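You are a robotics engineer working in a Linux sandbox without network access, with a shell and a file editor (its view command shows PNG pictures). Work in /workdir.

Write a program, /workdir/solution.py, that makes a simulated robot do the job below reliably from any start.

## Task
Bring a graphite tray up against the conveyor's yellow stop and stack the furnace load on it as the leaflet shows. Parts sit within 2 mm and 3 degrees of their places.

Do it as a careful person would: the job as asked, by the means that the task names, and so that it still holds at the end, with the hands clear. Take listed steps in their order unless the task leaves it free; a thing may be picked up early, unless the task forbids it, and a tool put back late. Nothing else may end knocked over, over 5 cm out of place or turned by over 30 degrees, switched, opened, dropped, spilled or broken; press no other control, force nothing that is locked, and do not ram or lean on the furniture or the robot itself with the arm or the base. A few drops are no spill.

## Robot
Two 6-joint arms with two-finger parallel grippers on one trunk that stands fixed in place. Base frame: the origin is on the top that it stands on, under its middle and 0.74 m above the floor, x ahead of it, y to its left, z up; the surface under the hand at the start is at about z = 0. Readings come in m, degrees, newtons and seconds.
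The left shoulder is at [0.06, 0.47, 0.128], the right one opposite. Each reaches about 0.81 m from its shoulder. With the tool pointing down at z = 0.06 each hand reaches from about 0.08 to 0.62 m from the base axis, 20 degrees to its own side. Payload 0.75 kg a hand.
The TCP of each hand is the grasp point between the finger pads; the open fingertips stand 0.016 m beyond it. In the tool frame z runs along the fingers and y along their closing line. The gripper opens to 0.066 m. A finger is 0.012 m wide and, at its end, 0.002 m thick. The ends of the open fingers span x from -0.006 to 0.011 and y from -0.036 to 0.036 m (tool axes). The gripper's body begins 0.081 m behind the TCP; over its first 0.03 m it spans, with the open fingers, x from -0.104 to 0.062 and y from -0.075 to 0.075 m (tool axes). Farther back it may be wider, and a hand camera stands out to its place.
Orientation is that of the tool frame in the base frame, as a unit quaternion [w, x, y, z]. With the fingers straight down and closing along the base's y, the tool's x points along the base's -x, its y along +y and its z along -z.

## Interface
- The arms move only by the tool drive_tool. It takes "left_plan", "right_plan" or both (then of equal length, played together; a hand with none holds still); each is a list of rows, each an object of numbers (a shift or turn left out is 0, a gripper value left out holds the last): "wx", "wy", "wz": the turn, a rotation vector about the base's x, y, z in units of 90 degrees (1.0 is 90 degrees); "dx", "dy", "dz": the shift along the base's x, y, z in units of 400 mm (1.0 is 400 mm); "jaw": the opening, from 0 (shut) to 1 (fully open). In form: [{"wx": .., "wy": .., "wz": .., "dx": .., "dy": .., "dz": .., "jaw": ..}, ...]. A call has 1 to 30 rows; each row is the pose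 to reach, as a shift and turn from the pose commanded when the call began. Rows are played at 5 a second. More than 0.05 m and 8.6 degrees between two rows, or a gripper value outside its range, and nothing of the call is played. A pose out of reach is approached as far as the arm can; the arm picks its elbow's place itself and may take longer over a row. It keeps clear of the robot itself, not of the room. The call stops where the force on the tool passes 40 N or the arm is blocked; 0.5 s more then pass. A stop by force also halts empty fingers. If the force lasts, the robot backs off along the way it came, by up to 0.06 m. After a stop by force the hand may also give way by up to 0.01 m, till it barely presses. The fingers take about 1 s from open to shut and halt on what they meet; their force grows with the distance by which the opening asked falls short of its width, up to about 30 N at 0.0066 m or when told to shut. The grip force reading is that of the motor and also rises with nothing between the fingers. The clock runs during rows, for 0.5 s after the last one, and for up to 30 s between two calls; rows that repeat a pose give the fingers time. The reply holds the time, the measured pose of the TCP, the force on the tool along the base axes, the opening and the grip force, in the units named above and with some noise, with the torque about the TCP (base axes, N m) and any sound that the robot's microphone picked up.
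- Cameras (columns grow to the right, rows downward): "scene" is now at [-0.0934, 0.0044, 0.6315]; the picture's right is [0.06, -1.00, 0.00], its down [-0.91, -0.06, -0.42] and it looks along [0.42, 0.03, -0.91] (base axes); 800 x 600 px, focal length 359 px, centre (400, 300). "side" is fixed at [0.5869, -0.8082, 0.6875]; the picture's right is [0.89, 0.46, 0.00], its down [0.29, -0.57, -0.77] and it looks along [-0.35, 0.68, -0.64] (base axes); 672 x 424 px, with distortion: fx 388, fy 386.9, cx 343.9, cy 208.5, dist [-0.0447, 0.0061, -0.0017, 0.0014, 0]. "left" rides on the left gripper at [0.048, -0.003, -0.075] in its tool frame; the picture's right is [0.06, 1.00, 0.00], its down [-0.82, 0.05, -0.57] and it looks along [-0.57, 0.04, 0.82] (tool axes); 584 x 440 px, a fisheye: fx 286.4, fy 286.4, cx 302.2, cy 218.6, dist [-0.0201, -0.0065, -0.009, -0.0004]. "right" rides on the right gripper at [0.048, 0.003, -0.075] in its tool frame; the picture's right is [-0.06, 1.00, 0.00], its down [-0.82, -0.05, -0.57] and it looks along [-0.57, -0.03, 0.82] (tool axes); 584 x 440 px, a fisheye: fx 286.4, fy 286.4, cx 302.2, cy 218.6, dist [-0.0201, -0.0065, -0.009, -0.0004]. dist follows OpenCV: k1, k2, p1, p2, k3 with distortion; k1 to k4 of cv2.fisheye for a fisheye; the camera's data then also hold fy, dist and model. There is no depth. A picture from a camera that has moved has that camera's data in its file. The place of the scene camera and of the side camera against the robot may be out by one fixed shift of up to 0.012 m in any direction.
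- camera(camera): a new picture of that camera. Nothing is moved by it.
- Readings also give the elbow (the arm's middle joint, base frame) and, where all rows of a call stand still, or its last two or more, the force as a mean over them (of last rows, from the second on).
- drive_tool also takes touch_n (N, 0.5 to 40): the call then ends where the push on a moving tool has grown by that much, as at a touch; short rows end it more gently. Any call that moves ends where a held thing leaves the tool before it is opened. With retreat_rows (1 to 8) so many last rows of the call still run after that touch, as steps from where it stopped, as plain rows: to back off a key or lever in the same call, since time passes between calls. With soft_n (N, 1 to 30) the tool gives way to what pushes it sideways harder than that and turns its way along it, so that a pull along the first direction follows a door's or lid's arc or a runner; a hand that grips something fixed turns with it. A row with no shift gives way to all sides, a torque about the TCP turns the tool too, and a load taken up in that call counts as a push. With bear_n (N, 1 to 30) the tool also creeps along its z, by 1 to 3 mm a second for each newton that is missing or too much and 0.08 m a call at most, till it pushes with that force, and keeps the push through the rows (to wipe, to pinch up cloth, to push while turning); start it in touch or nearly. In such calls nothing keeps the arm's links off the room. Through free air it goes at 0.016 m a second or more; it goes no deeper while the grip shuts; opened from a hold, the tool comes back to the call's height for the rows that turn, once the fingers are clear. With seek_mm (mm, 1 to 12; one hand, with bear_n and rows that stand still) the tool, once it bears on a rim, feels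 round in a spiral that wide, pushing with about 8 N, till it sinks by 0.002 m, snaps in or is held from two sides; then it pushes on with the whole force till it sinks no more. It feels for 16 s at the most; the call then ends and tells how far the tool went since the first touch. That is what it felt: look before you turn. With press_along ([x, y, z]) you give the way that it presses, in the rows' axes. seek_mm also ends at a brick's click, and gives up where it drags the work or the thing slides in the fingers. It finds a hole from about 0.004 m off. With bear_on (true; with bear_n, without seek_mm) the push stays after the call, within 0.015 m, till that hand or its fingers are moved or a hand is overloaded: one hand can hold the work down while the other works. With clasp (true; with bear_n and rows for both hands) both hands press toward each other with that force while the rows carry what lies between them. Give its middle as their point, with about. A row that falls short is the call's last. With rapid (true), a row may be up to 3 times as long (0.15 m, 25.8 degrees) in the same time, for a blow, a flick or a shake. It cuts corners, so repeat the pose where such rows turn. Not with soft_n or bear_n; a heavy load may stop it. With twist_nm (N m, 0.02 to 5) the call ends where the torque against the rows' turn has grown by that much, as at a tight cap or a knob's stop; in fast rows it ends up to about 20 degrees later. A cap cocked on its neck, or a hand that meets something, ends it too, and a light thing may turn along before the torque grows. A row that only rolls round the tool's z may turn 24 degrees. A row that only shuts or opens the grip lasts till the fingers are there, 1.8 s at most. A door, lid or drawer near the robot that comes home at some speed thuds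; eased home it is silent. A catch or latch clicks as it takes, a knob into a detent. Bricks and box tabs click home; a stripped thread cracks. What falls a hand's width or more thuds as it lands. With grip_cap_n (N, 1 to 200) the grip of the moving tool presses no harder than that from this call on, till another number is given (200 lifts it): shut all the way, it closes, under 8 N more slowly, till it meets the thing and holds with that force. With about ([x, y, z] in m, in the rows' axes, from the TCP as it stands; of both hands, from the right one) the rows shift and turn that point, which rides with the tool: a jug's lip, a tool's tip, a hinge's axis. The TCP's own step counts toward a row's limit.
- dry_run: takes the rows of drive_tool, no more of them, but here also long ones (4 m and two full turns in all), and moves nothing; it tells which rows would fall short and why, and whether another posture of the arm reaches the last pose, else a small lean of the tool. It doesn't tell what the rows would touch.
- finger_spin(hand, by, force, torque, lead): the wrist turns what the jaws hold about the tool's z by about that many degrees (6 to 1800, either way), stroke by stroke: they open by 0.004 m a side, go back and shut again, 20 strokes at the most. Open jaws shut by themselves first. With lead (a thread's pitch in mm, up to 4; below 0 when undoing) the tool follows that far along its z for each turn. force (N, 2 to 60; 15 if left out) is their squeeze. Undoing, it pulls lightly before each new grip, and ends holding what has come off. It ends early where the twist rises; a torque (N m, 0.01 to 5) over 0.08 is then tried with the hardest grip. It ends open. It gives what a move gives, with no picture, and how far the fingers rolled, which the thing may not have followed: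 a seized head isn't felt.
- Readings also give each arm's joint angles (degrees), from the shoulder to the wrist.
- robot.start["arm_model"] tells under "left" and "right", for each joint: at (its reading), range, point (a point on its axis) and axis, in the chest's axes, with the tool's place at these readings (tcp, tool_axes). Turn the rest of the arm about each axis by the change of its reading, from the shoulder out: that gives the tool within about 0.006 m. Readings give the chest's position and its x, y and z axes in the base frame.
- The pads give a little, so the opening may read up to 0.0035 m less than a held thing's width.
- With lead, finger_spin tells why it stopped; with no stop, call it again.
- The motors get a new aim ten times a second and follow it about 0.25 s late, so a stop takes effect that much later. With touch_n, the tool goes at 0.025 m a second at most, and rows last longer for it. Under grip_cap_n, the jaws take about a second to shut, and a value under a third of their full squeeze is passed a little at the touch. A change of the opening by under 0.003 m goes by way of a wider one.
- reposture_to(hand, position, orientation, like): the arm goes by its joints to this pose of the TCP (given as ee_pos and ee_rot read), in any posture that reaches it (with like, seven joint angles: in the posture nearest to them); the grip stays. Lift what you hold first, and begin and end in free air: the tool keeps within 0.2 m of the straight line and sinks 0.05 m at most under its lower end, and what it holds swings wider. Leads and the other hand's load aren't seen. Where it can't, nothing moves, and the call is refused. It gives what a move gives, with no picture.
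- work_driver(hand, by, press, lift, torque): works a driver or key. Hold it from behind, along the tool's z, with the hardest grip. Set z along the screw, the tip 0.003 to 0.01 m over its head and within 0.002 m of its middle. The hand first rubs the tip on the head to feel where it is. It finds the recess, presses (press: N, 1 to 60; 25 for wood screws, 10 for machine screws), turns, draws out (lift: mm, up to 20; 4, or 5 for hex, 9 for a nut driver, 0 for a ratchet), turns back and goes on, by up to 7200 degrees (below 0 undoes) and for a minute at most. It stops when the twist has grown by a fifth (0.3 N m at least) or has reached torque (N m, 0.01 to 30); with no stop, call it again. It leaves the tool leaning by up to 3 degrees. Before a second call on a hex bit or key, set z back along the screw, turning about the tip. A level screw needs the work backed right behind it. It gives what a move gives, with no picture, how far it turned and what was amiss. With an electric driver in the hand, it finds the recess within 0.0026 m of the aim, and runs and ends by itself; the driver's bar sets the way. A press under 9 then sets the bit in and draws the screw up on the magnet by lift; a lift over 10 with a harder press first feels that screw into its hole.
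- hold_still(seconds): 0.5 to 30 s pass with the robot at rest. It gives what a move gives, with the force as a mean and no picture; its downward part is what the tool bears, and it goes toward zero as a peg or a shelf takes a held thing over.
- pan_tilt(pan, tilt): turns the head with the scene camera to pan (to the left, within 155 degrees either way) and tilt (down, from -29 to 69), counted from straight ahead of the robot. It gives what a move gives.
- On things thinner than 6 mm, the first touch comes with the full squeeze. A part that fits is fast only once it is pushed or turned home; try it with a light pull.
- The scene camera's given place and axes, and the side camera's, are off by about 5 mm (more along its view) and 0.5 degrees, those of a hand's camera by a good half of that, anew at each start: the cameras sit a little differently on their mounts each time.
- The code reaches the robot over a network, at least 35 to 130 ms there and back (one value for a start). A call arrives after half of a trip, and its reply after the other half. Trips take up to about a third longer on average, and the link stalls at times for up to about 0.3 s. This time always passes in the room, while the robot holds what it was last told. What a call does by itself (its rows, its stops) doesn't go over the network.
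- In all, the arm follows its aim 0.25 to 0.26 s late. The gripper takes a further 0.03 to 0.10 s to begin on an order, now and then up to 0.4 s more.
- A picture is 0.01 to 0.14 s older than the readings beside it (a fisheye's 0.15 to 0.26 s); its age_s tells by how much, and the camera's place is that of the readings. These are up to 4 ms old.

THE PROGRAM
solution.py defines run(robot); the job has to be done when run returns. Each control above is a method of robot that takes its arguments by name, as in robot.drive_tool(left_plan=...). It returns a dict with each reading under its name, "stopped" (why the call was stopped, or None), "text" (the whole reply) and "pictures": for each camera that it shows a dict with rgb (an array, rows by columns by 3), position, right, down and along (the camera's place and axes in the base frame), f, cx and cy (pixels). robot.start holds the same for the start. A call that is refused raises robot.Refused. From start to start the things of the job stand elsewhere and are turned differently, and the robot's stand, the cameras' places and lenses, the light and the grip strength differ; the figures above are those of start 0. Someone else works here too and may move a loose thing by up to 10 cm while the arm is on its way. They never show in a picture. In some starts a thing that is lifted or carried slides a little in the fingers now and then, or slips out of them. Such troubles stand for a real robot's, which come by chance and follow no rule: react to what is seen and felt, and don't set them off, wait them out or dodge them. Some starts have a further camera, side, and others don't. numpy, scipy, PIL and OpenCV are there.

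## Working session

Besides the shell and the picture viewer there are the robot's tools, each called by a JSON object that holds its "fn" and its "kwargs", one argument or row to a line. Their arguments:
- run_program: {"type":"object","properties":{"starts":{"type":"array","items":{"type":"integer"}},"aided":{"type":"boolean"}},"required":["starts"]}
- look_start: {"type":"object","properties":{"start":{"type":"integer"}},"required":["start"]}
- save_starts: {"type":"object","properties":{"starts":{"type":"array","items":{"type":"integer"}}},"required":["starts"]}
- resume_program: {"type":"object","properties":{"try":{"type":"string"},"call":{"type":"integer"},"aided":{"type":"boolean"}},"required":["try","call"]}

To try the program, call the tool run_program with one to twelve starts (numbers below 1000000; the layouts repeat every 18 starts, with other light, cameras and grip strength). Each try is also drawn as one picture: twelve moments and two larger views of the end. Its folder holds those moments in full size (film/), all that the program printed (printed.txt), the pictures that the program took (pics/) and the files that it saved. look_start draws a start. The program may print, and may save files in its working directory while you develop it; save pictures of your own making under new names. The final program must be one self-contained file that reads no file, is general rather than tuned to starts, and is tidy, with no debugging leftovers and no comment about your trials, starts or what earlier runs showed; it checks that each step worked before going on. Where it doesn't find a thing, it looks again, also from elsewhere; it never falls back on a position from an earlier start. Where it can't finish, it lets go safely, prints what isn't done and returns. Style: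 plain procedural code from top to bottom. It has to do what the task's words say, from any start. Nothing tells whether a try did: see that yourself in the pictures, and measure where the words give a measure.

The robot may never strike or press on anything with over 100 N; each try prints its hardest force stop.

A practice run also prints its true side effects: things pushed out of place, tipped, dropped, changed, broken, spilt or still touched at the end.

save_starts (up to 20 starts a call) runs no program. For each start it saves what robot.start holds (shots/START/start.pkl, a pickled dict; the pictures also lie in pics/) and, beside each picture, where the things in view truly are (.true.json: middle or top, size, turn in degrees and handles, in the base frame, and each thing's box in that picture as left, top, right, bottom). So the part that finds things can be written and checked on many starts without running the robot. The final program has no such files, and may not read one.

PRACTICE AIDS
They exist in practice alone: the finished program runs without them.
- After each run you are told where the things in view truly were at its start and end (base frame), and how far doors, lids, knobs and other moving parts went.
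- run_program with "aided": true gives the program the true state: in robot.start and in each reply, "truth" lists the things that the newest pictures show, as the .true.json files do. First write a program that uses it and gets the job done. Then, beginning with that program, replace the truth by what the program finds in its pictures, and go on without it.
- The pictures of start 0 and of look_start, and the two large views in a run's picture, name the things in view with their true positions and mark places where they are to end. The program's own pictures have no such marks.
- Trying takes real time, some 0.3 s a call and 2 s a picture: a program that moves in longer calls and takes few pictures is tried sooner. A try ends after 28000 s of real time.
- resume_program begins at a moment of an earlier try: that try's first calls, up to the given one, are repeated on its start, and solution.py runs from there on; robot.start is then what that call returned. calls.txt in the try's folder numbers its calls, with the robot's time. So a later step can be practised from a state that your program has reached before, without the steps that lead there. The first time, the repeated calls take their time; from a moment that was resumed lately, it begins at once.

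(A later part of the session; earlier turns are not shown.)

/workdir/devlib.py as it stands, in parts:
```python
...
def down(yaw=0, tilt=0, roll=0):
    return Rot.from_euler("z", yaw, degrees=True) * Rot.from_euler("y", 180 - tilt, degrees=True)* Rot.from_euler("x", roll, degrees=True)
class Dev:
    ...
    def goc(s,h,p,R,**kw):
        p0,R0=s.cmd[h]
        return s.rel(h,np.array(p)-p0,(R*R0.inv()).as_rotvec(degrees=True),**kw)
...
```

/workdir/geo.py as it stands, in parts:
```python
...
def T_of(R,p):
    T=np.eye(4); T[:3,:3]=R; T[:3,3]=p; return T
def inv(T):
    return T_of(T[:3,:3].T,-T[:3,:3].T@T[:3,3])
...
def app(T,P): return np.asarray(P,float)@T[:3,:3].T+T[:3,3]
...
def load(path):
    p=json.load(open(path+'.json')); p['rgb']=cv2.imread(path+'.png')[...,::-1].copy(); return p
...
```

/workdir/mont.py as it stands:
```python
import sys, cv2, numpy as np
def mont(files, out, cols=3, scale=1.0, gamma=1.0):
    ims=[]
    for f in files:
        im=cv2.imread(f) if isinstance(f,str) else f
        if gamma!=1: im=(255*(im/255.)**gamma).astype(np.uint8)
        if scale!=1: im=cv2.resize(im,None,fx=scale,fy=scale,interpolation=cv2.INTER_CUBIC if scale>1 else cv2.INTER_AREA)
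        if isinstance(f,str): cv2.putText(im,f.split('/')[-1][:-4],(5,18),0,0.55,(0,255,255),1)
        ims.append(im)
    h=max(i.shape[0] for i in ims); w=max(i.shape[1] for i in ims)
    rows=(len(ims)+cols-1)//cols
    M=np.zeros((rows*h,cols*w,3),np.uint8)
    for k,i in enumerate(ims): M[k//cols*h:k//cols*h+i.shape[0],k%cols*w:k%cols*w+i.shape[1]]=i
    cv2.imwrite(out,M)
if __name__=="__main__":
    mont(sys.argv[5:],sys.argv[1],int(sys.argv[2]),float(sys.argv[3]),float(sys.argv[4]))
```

```bash
cd /workdir; python3 -c "
import pickle,numpy as np
np.set_printoptions(suppress=True,linewidth=200)
for s in (0,):
  L=pickle.load(open(f'runs/004_start{s}/log.pkl','rb'))
  for e in L:
    if e['kind']=='move' and e['tag'] and e['tag'][0] in('step','null'):
        r=e['r']; print(e['tag'],np.round(e['cmd'][0]*1000,1),np.round(np.array(r['left_ee_pos'])*1000,1),np.round((np.array(r['left_ee_pos'])-e['cmd'][0])*1000,1),r['left_joint angles'],r['left_ft_force'],r['t'])
"

```

```text
('step', 0, 1, 0) [281.2 101.4 142.6] [280.  102.9 149.4] [-1.2  1.5  6.8] [55.7, 17.4, 0.0, 82.2, 7.3, 84.9, 55.1] [-0.2, 1.5, 0.7] 18.2
('step', 0, 1, 1) [282.2 101.4 142.6] [280.2 103.  147.8] [-2.   1.6  5.2] [55.7, 17.6, 0.0, 82.1, 7.3, 84.9, 55.1] [-2.6, 2.5, 0.8] 19.1
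('step', 0, 1, 2) [283.2 101.4 142.6] [280.2 103.  147.7] [-3.   1.6  5.1] [55.7, 17.6, 0.0, 82.1, 7.3, 84.9, 55.1] [-2.3, 2.4, -0.3] 20.1
('step', 0, 1, 3) [284.2 101.4 142.6] [281.2 103.8 146.5] [-3.   2.4  3.9] [55.4, 17.8, 0.0, 82.1, 7.4, 85.1, 54.8] [-3.9, 4.6, -1.3] 21.1
('step', 0, 1, 4) [285.2 101.4 142.6] [282.4 104.7 146.6] [-2.8  3.3  4. ] [55.2, 17.8, 0.0, 82.0, 7.6, 85.1, 54.5] [-4.2, 4.9, -1.1] 22.0
('step', 0, 1, 5) [286.2 101.4 142.6] [282.7 104.7 146.7] [-3.5  3.3  4.1] [55.1, 17.8, 0.0, 82.0, 7.6, 85.1, 54.5] [-3.7, 4.9, -1.7] 23.0
('step', 0, 1, 6) [287.2 101.4 142.6] [284.5 105.  146.8] [-2.7  3.6  4.2] [54.9, 18.0, 0.0, 81.8, 7.6, 85.2, 54.3] [-3.1, 4.3, -2.2] 23.9
('step', 0, 1, 7) [288.2 101.4 142.6] [285.  104.3 146.8] [-3.2  2.9  4.2] [54.9, 18.2, 0.0, 81.5, 7.6, 85.3, 54.3] [-4.6, 5.1, -1.1] 24.9
('step', 0, 1, 8) [289.2 101.4 142.6] [285.6 104.5 146.7] [-3.6  3.1  4.1] [54.8, 18.2, 0.0, 81.5, 7.6, 85.3, 54.2] [-2.7, 3.4, -0.7] 25.9
('step', 0, 1, 9) [290.2 101.4 142.6] [287.3 105.  146.5] [-2.9  3.6  3.9] [54.6, 18.3, 0.0, 81.4, 7.6, 85.4, 54.1] [-4.7, 4.8, -1.8] 26.8
('step', 0, 1, 10) [291.2 101.4 142.6] [288.2 104.5 146.5] [-3.   3.1  3.9] [54.5, 18.5, 0.0, 81.1, 7.6, 85.5, 54.0] [-3.1, 5.0, -0.7] 27.8
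('step', 0, 1, 11) [292.2 101.4 142.6] [288.8 104.8 146.2] [-3.4  3.4  3.6] [54.5, 18.5, 0.0, 81.1, 7.6, 85.5, 53.9] [-2.7, 5.2, -2.1] 28.8
('step', 0, -1, 0) [291.2 101.4 142.6] [289.1 104.4 146. ] [-2.1  3.   3.4] [54.5, 18.6, 0.0, 81.0, 7.6, 85.5, 53.9] [-4.5, 4.7, -2.8] 29.8
('step', 0, -1, 1) [290.2 101.4 142.6] [289.1 104.4 146. ] [-1.1  3.   3.4] [54.5, 18.6, 0.0, 81.0, 7.6, 85.5, 53.9] [-2.0, 3.0, -0.6] 30.7
('step', 0, -1, 2) [289.2 101.4 142.6] [289.1 104.4 146. ] [-0.1  3.   3.4] [54.5, 18.6, 0.0, 81.0, 7.6, 85.5, 53.9] [-1.0, 0.9, 1.0] 31.7
('step', 0, -1, 3) [288.2 101.4 142.6] [289.1 104.4 145.9] [0.9 3.  3.3] [54.5, 18.6, 0.0, 81.0, 7.6, 85.5, 53.9] [0.7, -1.2, -0.1] 32.6
('step', 0, -1, 4) [287.2 101.4 142.6] [288.4 104.  145.9] [1.2 2.6 3.3] [54.5, 18.6, 0.0, 81.0, 7.6, 85.5, 54.1] [1.3, -0.5, 1.2] 33.6
('step', 0, -1, 5) [286.2 101.4 142.6] [286.7 103.8 145.3] [0.5 2.4 2.7] [54.7, 18.6, 0.0, 81.1, 7.6, 85.5, 54.2] [2.9, -2.8, 1.6] 34.6
('step', 0, -1, 6) [285.2 101.4 142.6] [286.6 103.9 145.2] [1.4 2.5 2.6] [54.7, 18.6, 0.0, 81.2, 7.6, 85.5, 54.2] [2.0, -3.4, 1.8] 35.5
('step', 0, -1, 7) [284.2 101.4 142.6] [285.7 104.1 144.2] [1.5 2.7 1.6] [54.8, 18.6, 0.0, 81.4, 7.6, 85.5, 54.3] [3.5, -4.6, 1.3] 36.5
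('step', 0, -1, 8) [283.2 101.4 142.6] [285.3 103.8 143.6] [2.1 2.4 1. ] [54.9, 18.6, 0.0, 81.5, 7.6, 85.3, 54.4] [3.6, -4.1, 1.6] 37.5
('step', 0, -1, 9) [282.2 101.4 142.6] [283.5 104.3 142. ] [ 1.3  2.9 -0.6] [55.0, 18.6, 0.0, 81.8, 7.6, 85.2, 54.5] [3.8, -5.9, 0.5] 38.4
('step', 0, -1, 10) [281.2 101.4 142.6] [283.  103.8 142. ] [ 1.8  2.4 -0.6] [55.1, 18.6, 0.0, 81.9, 7.6, 85.1, 54.6] [3.7, -5.3, 2.2] 39.4
('step', 0, -1, 11) [280.2 101.4 142.6] [281.3 104.3 140.6] [ 1.1  2.9 -2. ] [55.3, 18.5, 0.0, 82.2, 7.6, 85.1, 54.7] [5.0, -5.2, 0.6] 40.3
('step', 1, 1, 0) [280.2 102.4 142.6] [281.1 104.5 140.4] [ 0.9  2.1 -2.2] [55.3, 18.5, 0.0, 82.3, 7.6, 85.1, 54.7] [4.0, -5.4, 0.2] 41.4
('step', 1, 1, 1) [280.2 103.4 142.6] [280.4 105.5 139. ] [ 0.2  2.1 -3.6] [55.3, 18.4, 0.0, 82.7, 7.6, 84.9, 54.7] [4.8, -6.2, 1.2] 42.3
('step', 1, 1, 2) [280.2 104.4 142.6] [279.8 106.2 138.8] [-0.4  1.8 -3.8] [55.3, 18.3, 0.0, 83.0, 7.6, 84.8, 54.7] [4.8, -7.0, 0.1] 43.3
('step', 1, 1, 3) [280.2 105.4 142.6] [279.8 106.2 138.9] [-0.4  0.8 -3.7] [55.3, 18.2, 0.0, 83.0, 7.6, 84.8, 54.7] [4.1, -6.8, 0.5] 44.2
('step', 1, 1, 4) [280.2 106.4 142.6] [279.5 106.7 138.7] [-0.7  0.3 -3.9] [55.3, 18.2, 0.0, 83.2, 7.6, 84.8, 54.6] [4.7, -6.2, 0.3] 45.2
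('step', 1, 1, 5) [280.2 107.4 142.6] [279.1 108.4 138.5] [-1.1  1.  -4.1] [55.2, 17.9, 0.0, 83.6, 7.6, 84.6, 54.5] [4.7, -6.7, 0.7] 46.2
('step', 1, 1, 6) [280.2 108.4 142.6] [278.9 108.8 138.5] [-1.3  0.4 -4.1] [55.2, 17.8, 0.0, 83.7, 7.6, 84.6, 54.5] [3.4, -7.3, 1.2] 47.1
('step', 1, 1, 7) [280.2 109.4 142.6] [279.  110.2 138.9] [-1.2  0.8 -3.7] [55.1, 17.6, 0.0, 84.1, 7.6, 84.4, 54.4] [4.9, -7.7, 0.6] 48.1
('step', 1, 1, 8) [280.2 110.4 142.6] [279.3 111.5 138.7] [-0.9  1.1 -3.9] [54.9, 17.4, 0.0, 84.3, 7.6, 84.4, 54.2] [4.8, -6.4, 0.5] 49.0
('step', 1, 1, 9) [280.2 111.4 142.6] [279.1 111.8 139.2] [-1.1  0.4 -3.4] [54.9, 17.3, 0.0, 84.4, 7.6, 84.3, 54.2] [4.3, -6.1, 0.8] 50.0
('step', 1, 1, 10) [280.2 112.4 142.6] [278.5 113.4 138.7] [-1.7  1.  -3.9] [54.9, 17.0, 0.0, 84.8, 7.6, 84.3, 54.1] [5.1, -6.1, 1.1] 51.0
('step', 1, 1, 11) [280.2 113.4 142.6] [279.2 114.8 138.9] [-1.   1.4 -3.7] [54.7, 16.9, 0.0, 85.1, 7.6, 84.2, 54.0] [4.0, -6.9, 1.2] 51.9
('step', 1, -1, 0) [280.2 112.4 142.6] [279.2 114.9 139. ] [-1.   2.5 -3.6] [54.7, 16.8, 0.0, 85.1, 7.6, 84.2, 54.0] [1.7, -3.6, -0.5] 52.9
('step', 1, -1, 1) [280.2 111.4 142.6] [279.2 114.8 139.2] [-1.   3.4 -3.4] [54.7, 16.8, 0.0, 85.1, 7.6, 84.2, 54.0] [-0.1, -1.2, -2.0] 53.9
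('step', 1, -1, 2) [280.2 110.4 142.6] [279.3 114.7 139.6] [-0.9  4.3 -3. ] [54.7, 16.8, 0.0, 85.0, 7.6, 84.2, 54.1] [0.2, 1.7, -2.8] 54.9
('step', 1, -1, 3) [280.2 109.4 142.6] [279.2 113.5 140.7] [-1.   4.1 -1.9] [54.8, 16.8, 0.0, 84.8, 7.6, 84.2, 54.2] [-1.1, 1.3, -2.1] 55.8
('step', 1, -1, 4) [280.2 108.4 142.6] [279.4 113.1 141.2] [-0.8  4.7 -1.4] [54.8, 16.8, 0.0, 84.7, 7.6, 84.2, 54.2] [-1.1, 2.3, -2.8] 56.8
('step', 1, -1, 5) [280.2 107.4 142.6] [279.3 111.9 142.9] [-0.9  4.5  0.3] [54.9, 16.8, 0.0, 84.4, 7.7, 84.3, 54.3] [-1.6, 2.3, -2.5] 57.7
('step', 1, -1, 6) [280.2 106.4 142.6] [279.5 110.5 144. ] [-0.7  4.1  1.4] [55.0, 16.8, 0.0, 84.1, 7.7, 84.3, 54.4] [-2.7, 4.1, -1.8] 58.7
('step', 1, -1, 7) [280.2 105.4 142.6] [279.6 110.4 144.1] [-0.6  5.   1.5] [55.0, 16.8, 0.0, 84.1, 7.7, 84.3, 54.4] [-2.7, 3.9, -2.4] 59.6
('step', 1, -1, 8) [280.2 104.4 142.6] [279.8 109.2 145.2] [-0.4  4.8  2.6] [55.1, 16.8, 0.0, 83.9, 7.7, 84.3, 54.5] [-3.5, 5.4, -2.2] 60.6
('step', 1, -1, 9) [280.2 103.4 142.6] [279.4 108.  145.5] [-0.8  4.6  2.9] [55.2, 17.0, 0.0, 83.5, 7.7, 84.5, 54.6] [-3.2, 4.6, -2.0] 61.5
('step', 1, -1, 10) [280.2 102.4 142.6] [279.5 107.1 146. ] [-0.7  4.7  3.4] [55.3, 17.2, 0.0, 83.2, 7.7, 84.7, 54.7] [-2.8, 5.4, -2.2] 62.5
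('step', 1, -1, 11) [280.2 101.4 142.6] [279.5 106.9 145.9] [-0.7  5.5  3.3] [55.3, 17.2, 0.0, 83.1, 7.7, 84.7, 54.7] [-3.5, 5.3, -1.6] 63.5
('step', 2, 1, 0) [280.2 101.4 143.6] [279.5 106.7 146.5] [-0.7  5.3  2.9] [55.3, 17.2, 0.0, 83.0, 7.7, 84.8, 54.8] [-2.5, 6.2, -1.4] 64.5
('step', 2, 1, 1) [280.2 101.4 144.6] [279.5 105.9 147.6] [-0.7  4.5  3. ] [55.3, 17.2, 0.0, 82.7, 7.7, 85.0, 54.8] [-3.8, 5.2, -0.8] 65.5
('step', 2, 1, 2) [280.2 101.4 145.6] [279.5 105.8 148.6] [-0.7  4.4  3. ] [55.4, 17.3, 0.0, 82.5, 7.7, 85.2, 54.9] [-2.7, 4.9, -2.3] 66.4
('step', 2, 1, 3) [280.2 101.4 146.6] [279.7 105.3 150.4] [-0.5  3.9  3.8] [55.4, 17.3, 0.0, 82.2, 7.7, 85.5, 54.9] [-1.9, 4.1, -1.0] 67.4
('step', 2, 1, 4) [280.2 101.4 147.6] [279.5 105.5 150.5] [-0.7  4.1  2.9] [55.4, 17.3, 0.0, 82.2, 7.7, 85.6, 54.9] [-3.5, 5.4, -1.9] 68.3
('step', 2, 1, 5) [280.2 101.4 148.6] [280.1 104.7 152. ] [-0.1  3.3  3.4] [55.4, 17.4, 0.0, 81.7, 7.7, 85.9, 54.9] [-4.1, 6.2, -2.0] 69.3
('step', 2, 1, 6) [280.2 101.4 149.6] [279.9 104.8 152.1] [-0.3  3.4  2.5] [55.4, 17.4, 0.0, 81.7, 7.7, 86.0, 55.0] [-3.7, 4.2, -1.2] 70.3
('step', 2, 1, 7) [280.2 101.4 150.6] [279.7 105.2 152.4] [-0.5  3.8  1.8] [55.4, 17.4, 0.0, 81.6, 7.7, 86.2, 55.0] [-2.4, 4.0, -1.9] 71.2
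('step', 2, 1, 8) [280.2 101.4 151.6] [279.4 105.4 152.9] [-0.8  4.   1.3] [55.4, 17.4, 0.0, 81.6, 7.7, 86.4, 55.0] [-2.4, 3.8, -2.5] 72.2
('step', 2, 1, 9) [280.2 101.4 152.6] [279.8 104.6 155. ] [-0.4  3.2  2.4] [55.4, 17.4, 0.0, 81.1, 7.7, 86.7, 55.0] [-4.4, 5.0, -2.1] 73.2
('step', 2, 1, 10) [280.2 101.4 153.6] [279.9 104.5 155.1] [-0.3  3.1  1.5] [55.4, 17.4, 0.0, 81.1, 7.7, 86.7, 55.1] [-2.5, 2.6, -1.9] 74.1
('step', 2, 1, 11) [280.2 101.4 154.6] [279.7 104.7 155.2] [-0.5  3.3  0.6] [55.4, 17.4, 0.0, 81.0, 7.7, 86.8, 55.1] [-0.1, 1.3, -1.4] 75.1
('step', 2, -1, 0) [280.2 101.4 153.6] [279.7 104.7 155.3] [-0.5  3.3  1.7] [55.4, 17.4, 0.0, 81.0, 7.7, 86.8, 55.1] [-1.2, 1.8, -0.7] 76.1
('step', 2, -1, 1) [280.2 101.4 152.6] [279.7 104.7 155.3] [-0.5  3.3  2.7] [55.4, 17.4, 0.0, 81.0, 7.7, 86.8, 55.1] [0.3, 0.1, 0.2] 77.0
('step', 2, -1, 2) [280.2 101.4 151.6] [279.7 104.7 155.3] [-0.5  3.3  3.7] [55.4, 17.4, 0.0, 81.0, 7.7, 86.8, 55.1] [0.5, -0.9, 0.7] 78.0
('step', 2, -1, 3) [280.2 101.4 150.6] [280.2 103.7 155.1] [0.  2.3 4.5] [55.4, 17.4, 0.0, 81.0, 7.7, 86.5, 55.1] [0.7, -1.2, 2.2] 79.0
('step', 2, -1, 4) [280.2 101.4 149.6] [280.2 103.8 155. ] [0.  2.4 5.4] [55.4, 17.4, 0.0, 81.1, 7.7, 86.5, 55.1] [0.6, -1.1, 2.3] 80.0
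('step', 2, -1, 5) [280.2 101.4 148.6] [280.4 103.3 154.7] [0.2 1.9 6.1] [55.4, 17.4, 0.0, 81.1, 7.7, 86.3, 55.1] [0.8, -2.2, 1.2] 80.9
('step', 2, -1, 6) [280.2 101.4 147.6] [280.3 103.6 153.6] [0.1 2.2 6. ] [55.4, 17.4, 0.0, 81.3, 7.7, 86.1, 55.1] [1.3, -1.7, 2.2] 81.9
('step', 2, -1, 7) [280.2 101.4 146.6] [280.5 103.6 152.5] [0.3 2.2 5.9] [55.4, 17.4, 0.0, 81.5, 7.7, 85.8, 55.1] [2.2, -1.2, 2.1] 82.8
('step', 2, -1, 8) [280.2 101.4 145.6] [280.5 103.6 152.3] [0.3 2.2 6.7] [55.4, 17.4, 0.0, 81.5, 7.7, 85.8, 55.1] [1.1, -0.8, 2.5] 83.8
('step', 2, -1, 9) [280.2 101.4 144.6] [280.2 103.7 151.4] [0.  2.3 6.8] [55.4, 17.4, 0.0, 81.7, 7.7, 85.6, 55.1] [1.0, -0.8, 1.4] 84.8
('step', 2, -1, 10) [280.2 101.4 143.6] [280.3 103.5 151.2] [0.1 2.1 7.6] [55.4, 17.5, 0.0, 81.7, 7.7, 85.5, 55.1] [0.6, 0.7, 1.0] 85.7
('step', 2, -1, 11) [280.2 101.4 142.6] [280.7 102.9 150.5] [0.5 1.5 7.9] [55.4, 17.5, 0.0, 81.7, 7.7, 85.3, 55.1] [-0.1, 0.1, 2.2] 86.7
('null', 0) [280.2 101.4 142.6] [280.6 102.9 150.2] [0.4 1.5 7.6] [55.4, 17.5, 0.0, 81.8, 7.7, 85.3, 55.1] [0.1, 1.1, 1.6] 88.3
('null', 1) [280.2 101.4 142.6] [280.7 102.8 150.1] [0.5 1.4 7.5] [55.4, 17.6, 0.0, 81.8, 7.7, 85.3, 55.1] [0.1, 0.1, 1.8] 89.9
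('null', 2) [280.2 101.4 142.6] [280.6 102.8 149.9] [0.4 1.4 7.3] [55.4, 17.6, 0.0, 81.8, 7.7, 85.3, 55.1] [0.1, -0.3, 1.9] 91.4
('null', 3) [280.2 101.4 142.6] [280.6 102.9 149.6] [0.4 1.5 7. ] [55.4, 17.6, 0.0, 81.9, 7.7, 85.3, 55.1] [-0.3, 0.0, 1.1] 93.0
```

```bash
cd /workdir; python3 -c "
import pickle,numpy as np,cv2
from mont import mont
L=pickle.load(open('runs/004_start2/log.pkl','rb'))
P=[e for e in L if e['kind']=='pic']
ims=[]
for i,e in enumerate(P):
    im=e['pic']['rgb'][...,::-1].copy(); cv2.putText(im,str(i),(5,20),0,0.7,(0,255,255),2); ims.append(im)
mont([ims[i] for i in (0,2,4,13,14,15,19,21,22,26,32,34)],'tmp/a.png',3,1,0.8)
"

```

```text
(no output)
```

View /workdir/tmp/a.png

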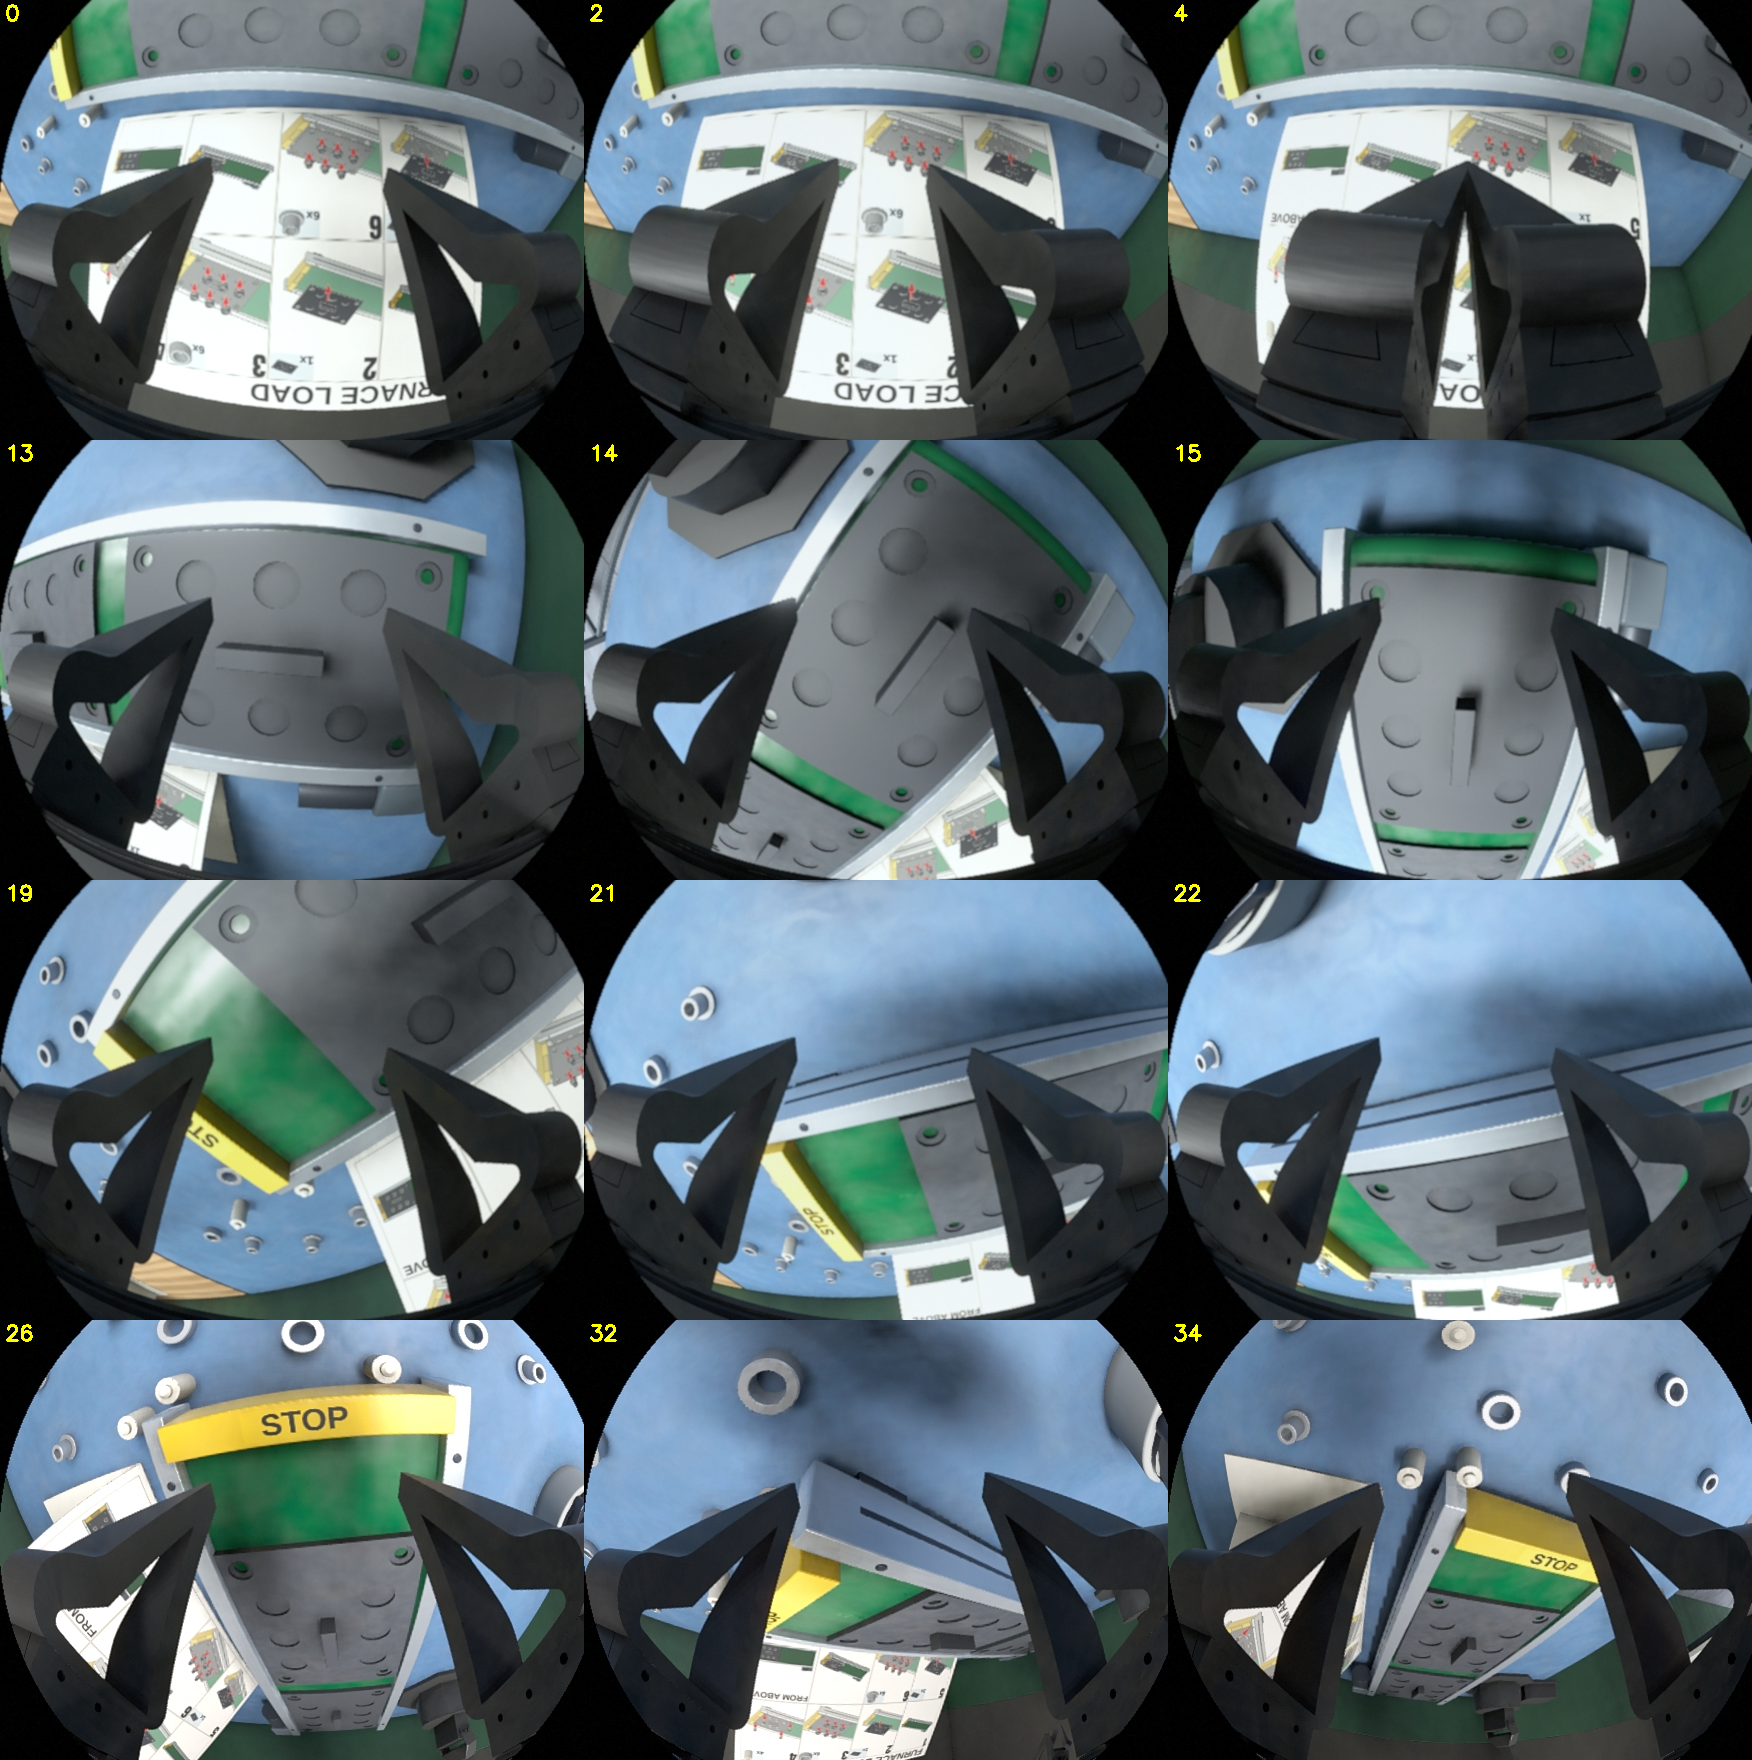

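```bash
cd /workdir; cat > kin.py <<'EOF'
import numpy as np
from geo import *
J=[0,1,3,4,5,6]
class Arm:
    def __init__(s,start,h):
        m=start['arm_model'][h]; c=np.array([0,0,0.128])
        s.q0=np.radians(np.array(m['at'])[J]); s.pt=np.array(m['point'])[J]+c
        a=np.array(m['axis'])[J]; s.ax=a/np.linalg.norm(a,axis=1,keepdims=True)
        U,_,V=np.linalg.svd(np.array(m['tool_axes']).T)
        s.T0=T_of(U@V,np.array(m['tcp'])+c); s.h=h
    def fk(s,q,jac=False):
        T=np.eye(4); pts=[];axs=[]
        for i in range(6):
            pts.append(app(T,s.pt[i])); axs.append(T[:3,:3]@s.ax[i])
            R=cv2.Rodrigues(s.ax[i]*(q[i]-s.q0[i]))[0]
            T=T@T_of(R,s.pt[i]-R@s.pt[i])
        T=T@s.T0
        if not jac: return T
        pts=np.array(pts);axs=np.array(axs)
        return T,np.vstack([np.cross(axs,T[:3,3]-pts).T,axs.T]),pts,axs
    def ik(s,T,q):
        q=np.array(q,float)
        for _ in range(30):
            F,Jm,_,_=s.fk(q,True)
            e=np.r_[T[:3,3]-F[:3,3],Rot.from_matrix(T[:3,:3]@F[:3,:3].T).as_rotvec()]
            if np.abs(e).max()<1e-7: break
            d=np.linalg.solve(Jm.T@Jm+1e-6*np.eye(6),Jm.T@e); q+=d/max(1,np.abs(d).max()/0.3)
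        return q
    def readq(s,r): return np.radians(np.array(r[s.h+'_joint angles'])[J])
def readT(r,h):
    q=r[h+'_ee_rot']; return T_of(Rot.from_quat([q[1],q[2],q[3],q[0]]).as_matrix(),r[h+'_ee_pos'])
EOF
cat > solution.py <<'EOF'
import sys; sys.path.insert(0,'/workdir')
from devlib import *
from kin import *
def run(robot):
    D=Dev(robot); rng=np.random.default_rng(0); out=[]
    def play(h,Ts,**kw):
        p0,R0=D.cmd[h]; rows=[]
        for T in Ts:
            w=(Rot.from_matrix(T[:3,:3])*R0.inv()).as_rotvec(degrees=True)
            rows.append(dict(zip(("dx", "dy", "dz", "wx", "wy", "wz"), map(float, np.r_[(T[:3,3]-p0) / 0.4, w / 90]))))
        D.r=robot.drive_tool(**{h+'_plan':rows},**kw); D.cmd[h]=(Ts[-1][:3,3].copy(),Rot.from_matrix(Ts[-1][:3,:3]))
        return D.r
    D.goc('right',[0.3,-0.4,0.25],down())
    idx=int(round(robot.start['pictures']['scene']['f']))%2
    plan=[('left',[0.25,0.1,0.11],-30),('right',[0.34,-0.05,0.11],40)] if idx else [('left',[0.35,0.05,0.11],-30),('right',[0.25,-0.08,0.11],40)]
    for h,p,yaw in plan:
        A=Arm(robot.start,h)
        D.goc(h,np.array(p)+[0,0,0.03],down(yaw))
        dl=np.radians([1.2,1.2,2.0,1.5,2,1.5])
        for prof in ('vert','j3','j6','j12','ease','dith2','dith1'):
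            es=[]
            for k in range(9):
                T=T_of(down(yaw).as_matrix(),np.array(p)+rng.uniform(-0.003,0.003,3)); q=A.ik(T,A.readq(D.r))
                Jm=A.fk(q,True)[1]; s=np.sign(Jm[2]); s[[0,3,5]]=1
                rnd=T_of(T[:3,:3],T[:3,3]+np.r_[rng.uniform(-0.012,0.012,2),0.03])
                up=lambda z:T_of(T[:3,:3],T[:3,3]+[0,0,z])
                if prof=='vert': Ts=[rnd,rnd,up(0.03),up(0.03)]+[up(z) for z in np.linspace(0.025,0,6)]
                elif prof[0]=='j': Ts=[rnd,rnd]+[A.fk(q+s*dl)]*2+[A.fk(q+s*dl*f) for f in np.linspace(1,0,int(prof[1:])+1)[1:]]
                elif prof=='ease': Ts=[rnd,rnd]+[A.fk(q+s*dl)]*2+[A.fk(q+s*dl*f) for f in (0.7,0.45,0.27,0.14,0.06,0.02,0)]
                elif prof=='dith2': Ts=[rnd,rnd]+[A.fk(q+s*dl*f*(-1)**i) for i,f in enumerate((0.8,0.6,0.5,0.42,0.35,0.29,0.23,0.17,0.11,0)) for _ in range(2)]
                else: Ts=[rnd,rnd]+[A.fk(q+s*dl*f*(-1)**i) for i,f in enumerate(np.linspace(0.7,0,20))]
                r=play(h,Ts+[Ts[-1]])
                Tm=readT(r,h); qm=A.ik(Tm,A.readq(r))
                es.append(np.r_[(Tm[:3,3]-T[:3,3])*1000,np.degrees(qm-q)]); out.append((h,p,prof,q,qm,T,Tm,r))
            es=np.array(es); print(h,p,prof.ljust(6),'mean',np.round(es.mean(0),2),'sd',np.round(es.std(0,ddof=1),2))
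        D.goc(h,[0.3,0.4 if h=='left' else -0.4,0.25],down())
    pickle.dump(out,open('out.pkl','wb'))
np.set_printoptions(suppress=True,linewidth=200)
EOF
```

```text
(no output)
```

{"fn": "run_program", "kwargs": {
  "starts": [0,1,3]
}}

```text
start 0: the program ran to its end; ended at 464 s after 131 calls; force stops 0; side effects: none; picture: runs/005_start0/film.png
truly, at the start (base frame, m): pocketed graphite tray middle [0.3, 0.115, 0.06], turned -89.0 degrees; pocketed graphite tray middle [0.3, 0.398, 0.06], turned -91.0 degrees; thick iron ring middle [0.259, -0.205, 0.007], turned -65.0 degrees; flanged iron bush middle [0.482, -0.214, 0.011], turned -36.0 degrees; thick iron ring middle [0.132, -0.152, 0.007], turned 174.0 degrees; flanged iron bush middle [0.133, -0.36, 0.011], turned 28.0 degrees; thick iron ring middle [0.241, -0.386, 0.007], turned -3.0 degrees; flanged iron bush middle [0.524, -0.361, 0.011], turned 65.0 degrees; thick iron ring middle [0.382, -0.226, 0.007], turned 37.0 degrees; flanged iron bush middle [0.475, -0.48, 0.011], turned -104.0 degrees; thick iron ring middle [0.411, -0.164, 0.007], turned 154.0 degrees; flanged iron bush middle [0.156, -0.229, 0.011], turned -54.0 degrees; thick iron ring middle [0.374, -0.313, 0.007], turned 77.0 degrees; flanged iron bush middle [0.434, -0.37, 0.011], turned -7.0 degrees; ceramic post middle [0.318, -0.312, 0.02], turned -16.0 degrees; ceramic post middle [0.318, -0.37, 0.02], turned -54.0 degrees
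truly, at the end (base frame, m): pocketed graphite tray middle [0.3, 0.115, 0.06], turned -89.0 degrees; pocketed graphite tray middle [0.3, 0.398, 0.06], turned -91.0 degrees; thick iron ring middle [0.259, -0.205, 0.007], turned -65.0 degrees; flanged iron bush middle [0.482, -0.214, 0.011], turned -36.0 degrees; thick iron ring middle [0.132, -0.152, 0.007], turned 174.0 degrees; flanged iron bush middle [0.133, -0.36, 0.011], turned 28.0 degrees; thick iron ring middle [0.241, -0.386, 0.007], turned -3.0 degrees; flanged iron bush middle [0.524, -0.361, 0.011], turned 65.0 degrees; thick iron ring middle [0.382, -0.226, 0.007], turned 37.0 degrees; flanged iron bush middle [0.475, -0.48, 0.011], turned -104.0 degrees; thick iron ring middle [0.411, -0.164, 0.007], turned 154.0 degrees; flanged iron bush middle [0.156, -0.229, 0.011], turned -54.0 degrees; thick iron ring middle [0.374, -0.313, 0.007], turned 77.0 degrees; flanged iron bush middle [0.434, -0.37, 0.011], turned -7.0 degrees; ceramic post middle [0.318, -0.312, 0.02], turned -16.0 degrees; ceramic post middle [0.318, -0.37, 0.02], turned -54.0 degrees
left [0.25, 0.1, 0.11] vert   mean [-0.93  1.76  7.91 -0.25 -1.22  0.18  0.55  0.39 -0.28] sd [0.71 0.87 0.49 0.14 0.09 0.12 0.04 0.06 0.14]
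left [0.25, 0.1, 0.11] j3     mean [-2.3   1.39  6.47 -0.23 -1.05  0.23  0.92  0.39 -0.54] sd [0.54 0.8  1.15 0.13 0.22 0.25 0.16 0.15 0.18]
left [0.25, 0.1, 0.11] j6     mean [-2.42  1.2   6.72 -0.19 -1.11  0.26  0.9   0.32 -0.45] sd [0.63 0.67 1.71 0.08 0.2  0.21 0.11 0.17 0.17]
left [0.25, 0.1, 0.11] j12    mean [-2.02  1.3   7.08 -0.23 -1.13  0.23  0.86  0.35 -0.58] sd [0.5  0.37 0.73 0.1  0.09 0.15 0.14 0.12 0.16]
left [0.25, 0.1, 0.11] ease   mean [-2.18  1.17  7.11 -0.25 -1.08  0.14  0.96  0.46 -0.61] sd [0.4  0.28 0.87 0.06 0.12 0.15 0.07 0.15 0.07]
left [0.25, 0.1, 0.11] dith2  mean [-1.62  3.69  1.46 -0.33 -0.57  0.54  0.63  0.41 -0.53] sd [0.87 0.75 1.3  0.09 0.14 0.21 0.15 0.22 0.14]
left [0.25, 0.1, 0.11] dith1  mean [-1.41  3.55  2.6  -0.36 -0.77  0.6   0.68  0.28 -0.63] sd [0.52 0.78 1.16 0.06 0.11 0.16 0.13 0.16 0.1 ]
right [0.34, -0.05, 0.11] vert   mean [-0.41 -0.   -1.45 -0.07  0.03  0.23  0.27 -0.22 -0.06] sd [0.76 0.57 3.24 0.09 0.34 0.15 0.06 0.09 0.1 ]
right [0.34, -0.05, 0.11] j3     mean [-1.5  -0.46 -2.47 -0.05 -0.06  0.58  0.41 -0.36  0.  ] sd [0.81 0.57 2.39 0.1  0.27 0.32 0.1  0.27 0.29]
right [0.34, -0.05, 0.11] j6     mean [-1.54  0.22 -2.81 -0.01  0.06  0.45  0.43 -0.36 -0.02] sd [0.58 0.73 2.37 0.09 0.21 0.29 0.19 0.16 0.21]
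right [0.34, -0.05, 0.11] j12    mean [-1.37  0.36 -2.69  0.03  0.05  0.44  0.31 -0.42  0.03] sd [0.54 0.26 2.44 0.07 0.26 0.2  0.15 0.2  0.19]
right [0.34, -0.05, 0.11] ease   mean [-1.24  0.14 -2.55 -0.07  0.02  0.46  0.51 -0.39 -0.08] sd [0.28 0.52 2.98 0.03 0.31 0.27 0.12 0.24 0.19]
right [0.34, -0.05, 0.11] dith2  mean [-1.86 -1.94 -7.34 -0.07  0.34  0.84  0.31 -0.32 -0.15] sd [0.48 0.42 1.83 0.06 0.15 0.16 0.09 0.16 0.18]
right [0.34, -0.05, 0.11] dith1  mean [-0.99 -2.   -7.39 -0.12  0.31  0.9   0.21 -0.52 -0.19] sd [0.72 0.42 3.21 0.07 0.31 0.19 0.09 0.16 0.22]

start 1: the program ran to its end; ended at 474 s after 131 calls; force stops 0; side effects: none; picture: runs/005_start1/film.png
truly, at the start (base frame, m): pocketed graphite tray middle [0.301, 0.131, 0.06], turned -90.0 degrees; pocketed graphite tray middle [0.3, 0.398, 0.06], turned -91.0 degrees; thick iron ring middle [0.111, -0.181, 0.007], turned -156.0 degrees; flanged iron bush middle [0.407, -0.139, 0.011], turned -103.0 degrees; thick iron ring middle [0.227, -0.298, 0.007], turned 14.0 degrees; flanged iron bush middle [0.553, -0.199, 0.011], turned -36.0 degrees; thick iron ring middle [0.164, -0.341, 0.007], turned 158.0 degrees; flanged iron bush middle [0.141, -0.079, 0.011], turned 13.0 degrees; thick iron ring middle [0.339, -0.176, 0.007], turned -91.0 degrees; flanged iron bush middle [0.43, -0.28, 0.011], turned 25.0 degrees; thick iron ring middle [0.251, -0.242, 0.007], turned -174.0 degrees; flanged iron bush middle [0.42, -0.014, 0.011], turned -117.0 degrees; thick iron ring middle [0.322, -0.251, 0.007], turned -130.0 degrees; flanged iron bush middle [0.174, -0.401, 0.011], turned -168.0 degrees; ceramic post middle [0.378, -0.302, 0.02], turned 89.0 degrees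; ceramic post middle [0.323, -0.437, 0.02], turned 31.0 degrees
truly, at the end (base frame, m): pocketed graphite tray middle [0.301, 0.131, 0.06], turned -90.0 degrees; pocketed graphite tray middle [0.3, 0.398, 0.06], turned -91.0 degrees; thick iron ring middle [0.111, -0.181, 0.007], turned -156.0 degrees; flanged iron bush middle [0.407, -0.139, 0.011], turned -103.0 degrees; thick iron ring middle [0.227, -0.298, 0.007], turned 14.0 degrees; flanged iron bush middle [0.553, -0.199, 0.011], turned -36.0 degrees; thick iron ring middle [0.164, -0.341, 0.007], turned 158.0 degrees; flanged iron bush middle [0.141, -0.079, 0.011], turned 13.0 degrees; thick iron ring middle [0.339, -0.176, 0.007], turned -91.0 degrees; flanged iron bush middle [0.43, -0.28, 0.011], turned 25.0 degrees; thick iron ring middle [0.251, -0.242, 0.007], turned -174.0 degrees; flanged iron bush middle [0.42, -0.014, 0.011], turned -117.0 degrees; thick iron ring middle [0.322, -0.251, 0.007], turned -130.0 degrees; flanged iron bush middle [0.174, -0.401, 0.011], turned -168.0 degrees; ceramic post middle [0.378, -0.302, 0.02], turned 89.0 degrees; ceramic post middle [0.323, -0.437, 0.02], turned 31.0 degrees
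left [0.35, 0.05, 0.11] vert   mean [-0.4   1.55 -2.36  0.09 -0.01  0.48 -0.4  -0.15 -0.01] sd [1.03 1.03 4.87 0.14 0.46 0.26 0.04 0.17 0.08]
left [0.35, 0.05, 0.11] j3     mean [-1.52  0.9  -1.89  0.22 -0.16  0.64 -0.34 -0.29  0.33] sd [0.81 0.56 2.91 0.07 0.27 0.17 0.12 0.17 0.16]
left [0.35, 0.05, 0.11] j6     mean [-1.89  0.8  -2.06  0.24 -0.24  0.82 -0.29 -0.46  0.29] sd [0.39 0.62 3.14 0.04 0.38 0.27 0.09 0.18 0.13]
left [0.35, 0.05, 0.11] j12    mean [-1.79  0.75 -1.58  0.25 -0.33  0.87 -0.35 -0.55  0.34] sd [0.58 0.4  2.83 0.06 0.3  0.19 0.07 0.13 0.14]
left [0.35, 0.05, 0.11] ease   mean [-2.01  0.45 -1.19  0.26 -0.29  0.73 -0.27 -0.41  0.32] sd [0.4  0.21 2.58 0.05 0.29 0.19 0.13 0.16 0.14]
left [0.35, 0.05, 0.11] dith2  mean [-1.32  2.45 -6.96  0.13  0.21  0.98 -0.43 -0.42  0.06] sd [0.96 0.89 2.39 0.09 0.19 0.34 0.16 0.33 0.12]
left [0.35, 0.05, 0.11] dith1  mean [-0.82  2.5  -6.47  0.08  0.1   1.08 -0.43 -0.58  0.04] sd [0.57 0.49 3.07 0.06 0.37 0.25 0.06 0.22 0.17]
right [0.25, -0.08, 0.11] vert   mean [ 0.37 -1.03  3.11  0.04 -0.53  0.18 -0.33  0.    0.23] sd [0.7  0.65 0.7  0.1  0.14 0.17 0.08 0.13 0.17]
right [0.25, -0.08, 0.11] j3     mean [-1.35 -0.3   3.08  0.17 -0.61  0.31 -0.06 -0.14  0.23] sd [0.69 0.67 1.17 0.12 0.17 0.2  0.19 0.15 0.22]
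right [0.25, -0.08, 0.11] j6     mean [-1.51 -0.16  2.97  0.24 -0.6   0.31 -0.16 -0.16  0.38] sd [0.58 0.49 0.51 0.06 0.12 0.16 0.13 0.15 0.12]
right [0.25, -0.08, 0.11] j12    mean [-1.53 -0.    2.36  0.18 -0.5   0.28  0.02 -0.17  0.27] sd [0.7  0.41 0.9  0.11 0.16 0.18 0.2  0.14 0.22]
right [0.25, -0.08, 0.11] ease   mean [-1.33 -0.06  2.38  0.18 -0.48  0.24 -0.05 -0.13  0.36] sd [0.3  0.33 1.47 0.08 0.18 0.13 0.23 0.15 0.15]
right [0.25, -0.08, 0.11] dith2  mean [-0.9  -2.48 -3.51  0.04  0.02  0.68 -0.18 -0.23  0.15] sd [0.64 0.77 1.55 0.1  0.18 0.19 0.09 0.13 0.15]
right [0.25, -0.08, 0.11] dith1  mean [-0.7  -2.31 -2.29  0.05 -0.2   0.76 -0.22 -0.39  0.21] sd [0.52 0.36 1.04 0.04 0.14 0.18 0.09 0.19 0.08]

start 3: the program ran to its end; ended at 467 s after 131 calls; force stops 0; side effects: none; picture: runs/005_start3/film.png
truly, at the start (base frame, m): pocketed graphite tray middle [0.3, 0.115, 0.06], turned -89.0 degrees; pocketed graphite tray middle [0.3, 0.398, 0.06], turned -91.0 degrees; thick iron ring middle [0.048, -0.081, 0.007], turned -107.0 degrees; flanged iron bush middle [0.169, 0.15, 0.011], turned 71.0 degrees; thick iron ring middle [0.177, -0.225, 0.007], turned -144.0 degrees; flanged iron bush middle [0.353, -0.226, 0.011], turned 31.0 degrees; thick iron ring middle [0.191, -0.392, 0.007], turned -3.0 degrees; flanged iron bush middle [0.61, -0.364, 0.011], turned -179.0 degrees; thick iron ring middle [0.241, -0.219, 0.007], turned -96.0 degrees; flanged iron bush middle [0.612, -0.294, 0.011], turned -81.0 degrees; thick iron ring middle [0.22, -0.157, 0.007], turned -163.0 degrees; flanged iron bush middle [0.55, -0.208, 0.011], turned -109.0 degrees; thick iron ring middle [0.265, -0.355, 0.007], turned -149.0 degrees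; flanged iron bush middle [0.566, -0.153, 0.011], turned -66.0 degrees; ceramic post middle [0.372, -0.316, 0.02], turned -64.0 degrees; ceramic post middle [0.31, -0.147, 0.02], turned -92.0 degrees
truly, at the end (base frame, m): pocketed graphite tray middle [0.3, 0.115, 0.06], turned -89.0 degrees; pocketed graphite tray middle [0.3, 0.398, 0.06], turned -91.0 degrees; thick iron ring middle [0.048, -0.081, 0.007], turned -107.0 degrees; flanged iron bush middle [0.169, 0.15, 0.011], turned 71.0 degrees; thick iron ring middle [0.177, -0.225, 0.007], turned -144.0 degrees; flanged iron bush middle [0.353, -0.226, 0.011], turned 31.0 degrees; thick iron ring middle [0.191, -0.392, 0.007], turned -3.0 degrees; flanged iron bush middle [0.61, -0.364, 0.011], turned -179.0 degrees; thick iron ring middle [0.241, -0.219, 0.007], turned -96.0 degrees; flanged iron bush middle [0.612, -0.294, 0.011], turned -81.0 degrees; thick iron ring middle [0.22, -0.157, 0.007], turned -163.0 degrees; flanged iron bush middle [0.55, -0.208, 0.011], turned -109.0 degrees; thick iron ring middle [0.265, -0.355, 0.007], turned -149.0 degrees; flanged iron bush middle [0.566, -0.153, 0.011], turned -66.0 degrees; ceramic post middle [0.372, -0.316, 0.02], turned -64.0 degrees; ceramic post middle [0.31, -0.147, 0.02], turned -92.0 degrees
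left [0.35, 0.05, 0.11] vert   mean [-0.38  1.1  -1.59  0.08 -0.09  0.47 -0.29 -0.23  0.14] sd [0.76 1.13 3.73 0.14 0.41 0.24 0.04 0.13 0.21]
left [0.35, 0.05, 0.11] j3     mean [-1.6   0.15 -2.02  0.23 -0.09  0.55 -0.23 -0.35  0.39] sd [0.37 0.44 2.63 0.08 0.32 0.19 0.14 0.18 0.2 ]
left [0.35, 0.05, 0.11] j6     mean [-1.76  0.15 -1.02  0.22 -0.16  0.47 -0.16 -0.22  0.32] sd [0.41 0.42 2.33 0.05 0.24 0.22 0.14 0.17 0.17]
left [0.35, 0.05, 0.11] j12    mean [-1.57  0.14 -1.89  0.21 -0.12  0.58 -0.19 -0.39  0.36] sd [0.6  0.5  2.55 0.07 0.22 0.2  0.18 0.21 0.27]
left [0.35, 0.05, 0.11] ease   mean [-1.74  0.11 -1.42  0.2  -0.15  0.54 -0.13 -0.32  0.41] sd [0.41 0.37 2.66 0.07 0.35 0.18 0.11 0.18 0.21]
left [0.35, 0.05, 0.11] dith2  mean [-0.75  2.46 -6.21  0.07  0.22  0.83 -0.4  -0.32  0.19] sd [0.5  0.59 2.68 0.07 0.19 0.22 0.13 0.2  0.14]
left [0.35, 0.05, 0.11] dith1  mean [-0.8   2.31 -5.59  0.09  0.15  0.81 -0.42 -0.32  0.04] sd [0.6  0.48 3.95 0.05 0.37 0.19 0.05 0.17 0.13]
right [0.25, -0.08, 0.11] vert   mean [-0.51 -0.68  4.16  0.06 -0.73  0.27 -0.1  -0.09  0.3 ] sd [0.54 0.32 0.55 0.08 0.09 0.06 0.04 0.07 0.11]
right [0.25, -0.08, 0.11] j3     mean [-1.51 -0.35  3.2   0.1  -0.59  0.26  0.14 -0.04  0.04] sd [0.36 0.42 2.07 0.06 0.16 0.23 0.17 0.21 0.08]
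right [0.25, -0.08, 0.11] j6     mean [-1.45 -0.21  3.16  0.13 -0.63  0.32  0.07 -0.18  0.13] sd [0.37 0.34 1.8  0.06 0.17 0.16 0.13 0.17 0.14]
right [0.25, -0.08, 0.11] j12    mean [-1.33 -0.15  2.94  0.1  -0.57  0.27  0.1  -0.13  0.12] sd [0.34 0.42 1.32 0.07 0.09 0.17 0.11 0.19 0.18]
right [0.25, -0.08, 0.11] ease   mean [-1.63  0.01  3.43  0.15 -0.63  0.27  0.09 -0.13  0.13] sd [0.23 0.44 1.45 0.04 0.18 0.08 0.08 0.12 0.09]
right [0.25, -0.08, 0.11] dith2  mean [-1.06 -2.4  -2.21  0.02 -0.05  0.52 -0.07  0.01  0.06] sd [0.62 0.38 0.67 0.06 0.08 0.11 0.1  0.1  0.21]
right [0.25, -0.08, 0.11] dith1  mean [-0.8  -2.09 -0.84  0.   -0.27  0.57 -0.06 -0.16  0.01] sd [0.27 0.44 0.99 0.07 0.12 0.07 0.13 0.15 0.07]
```

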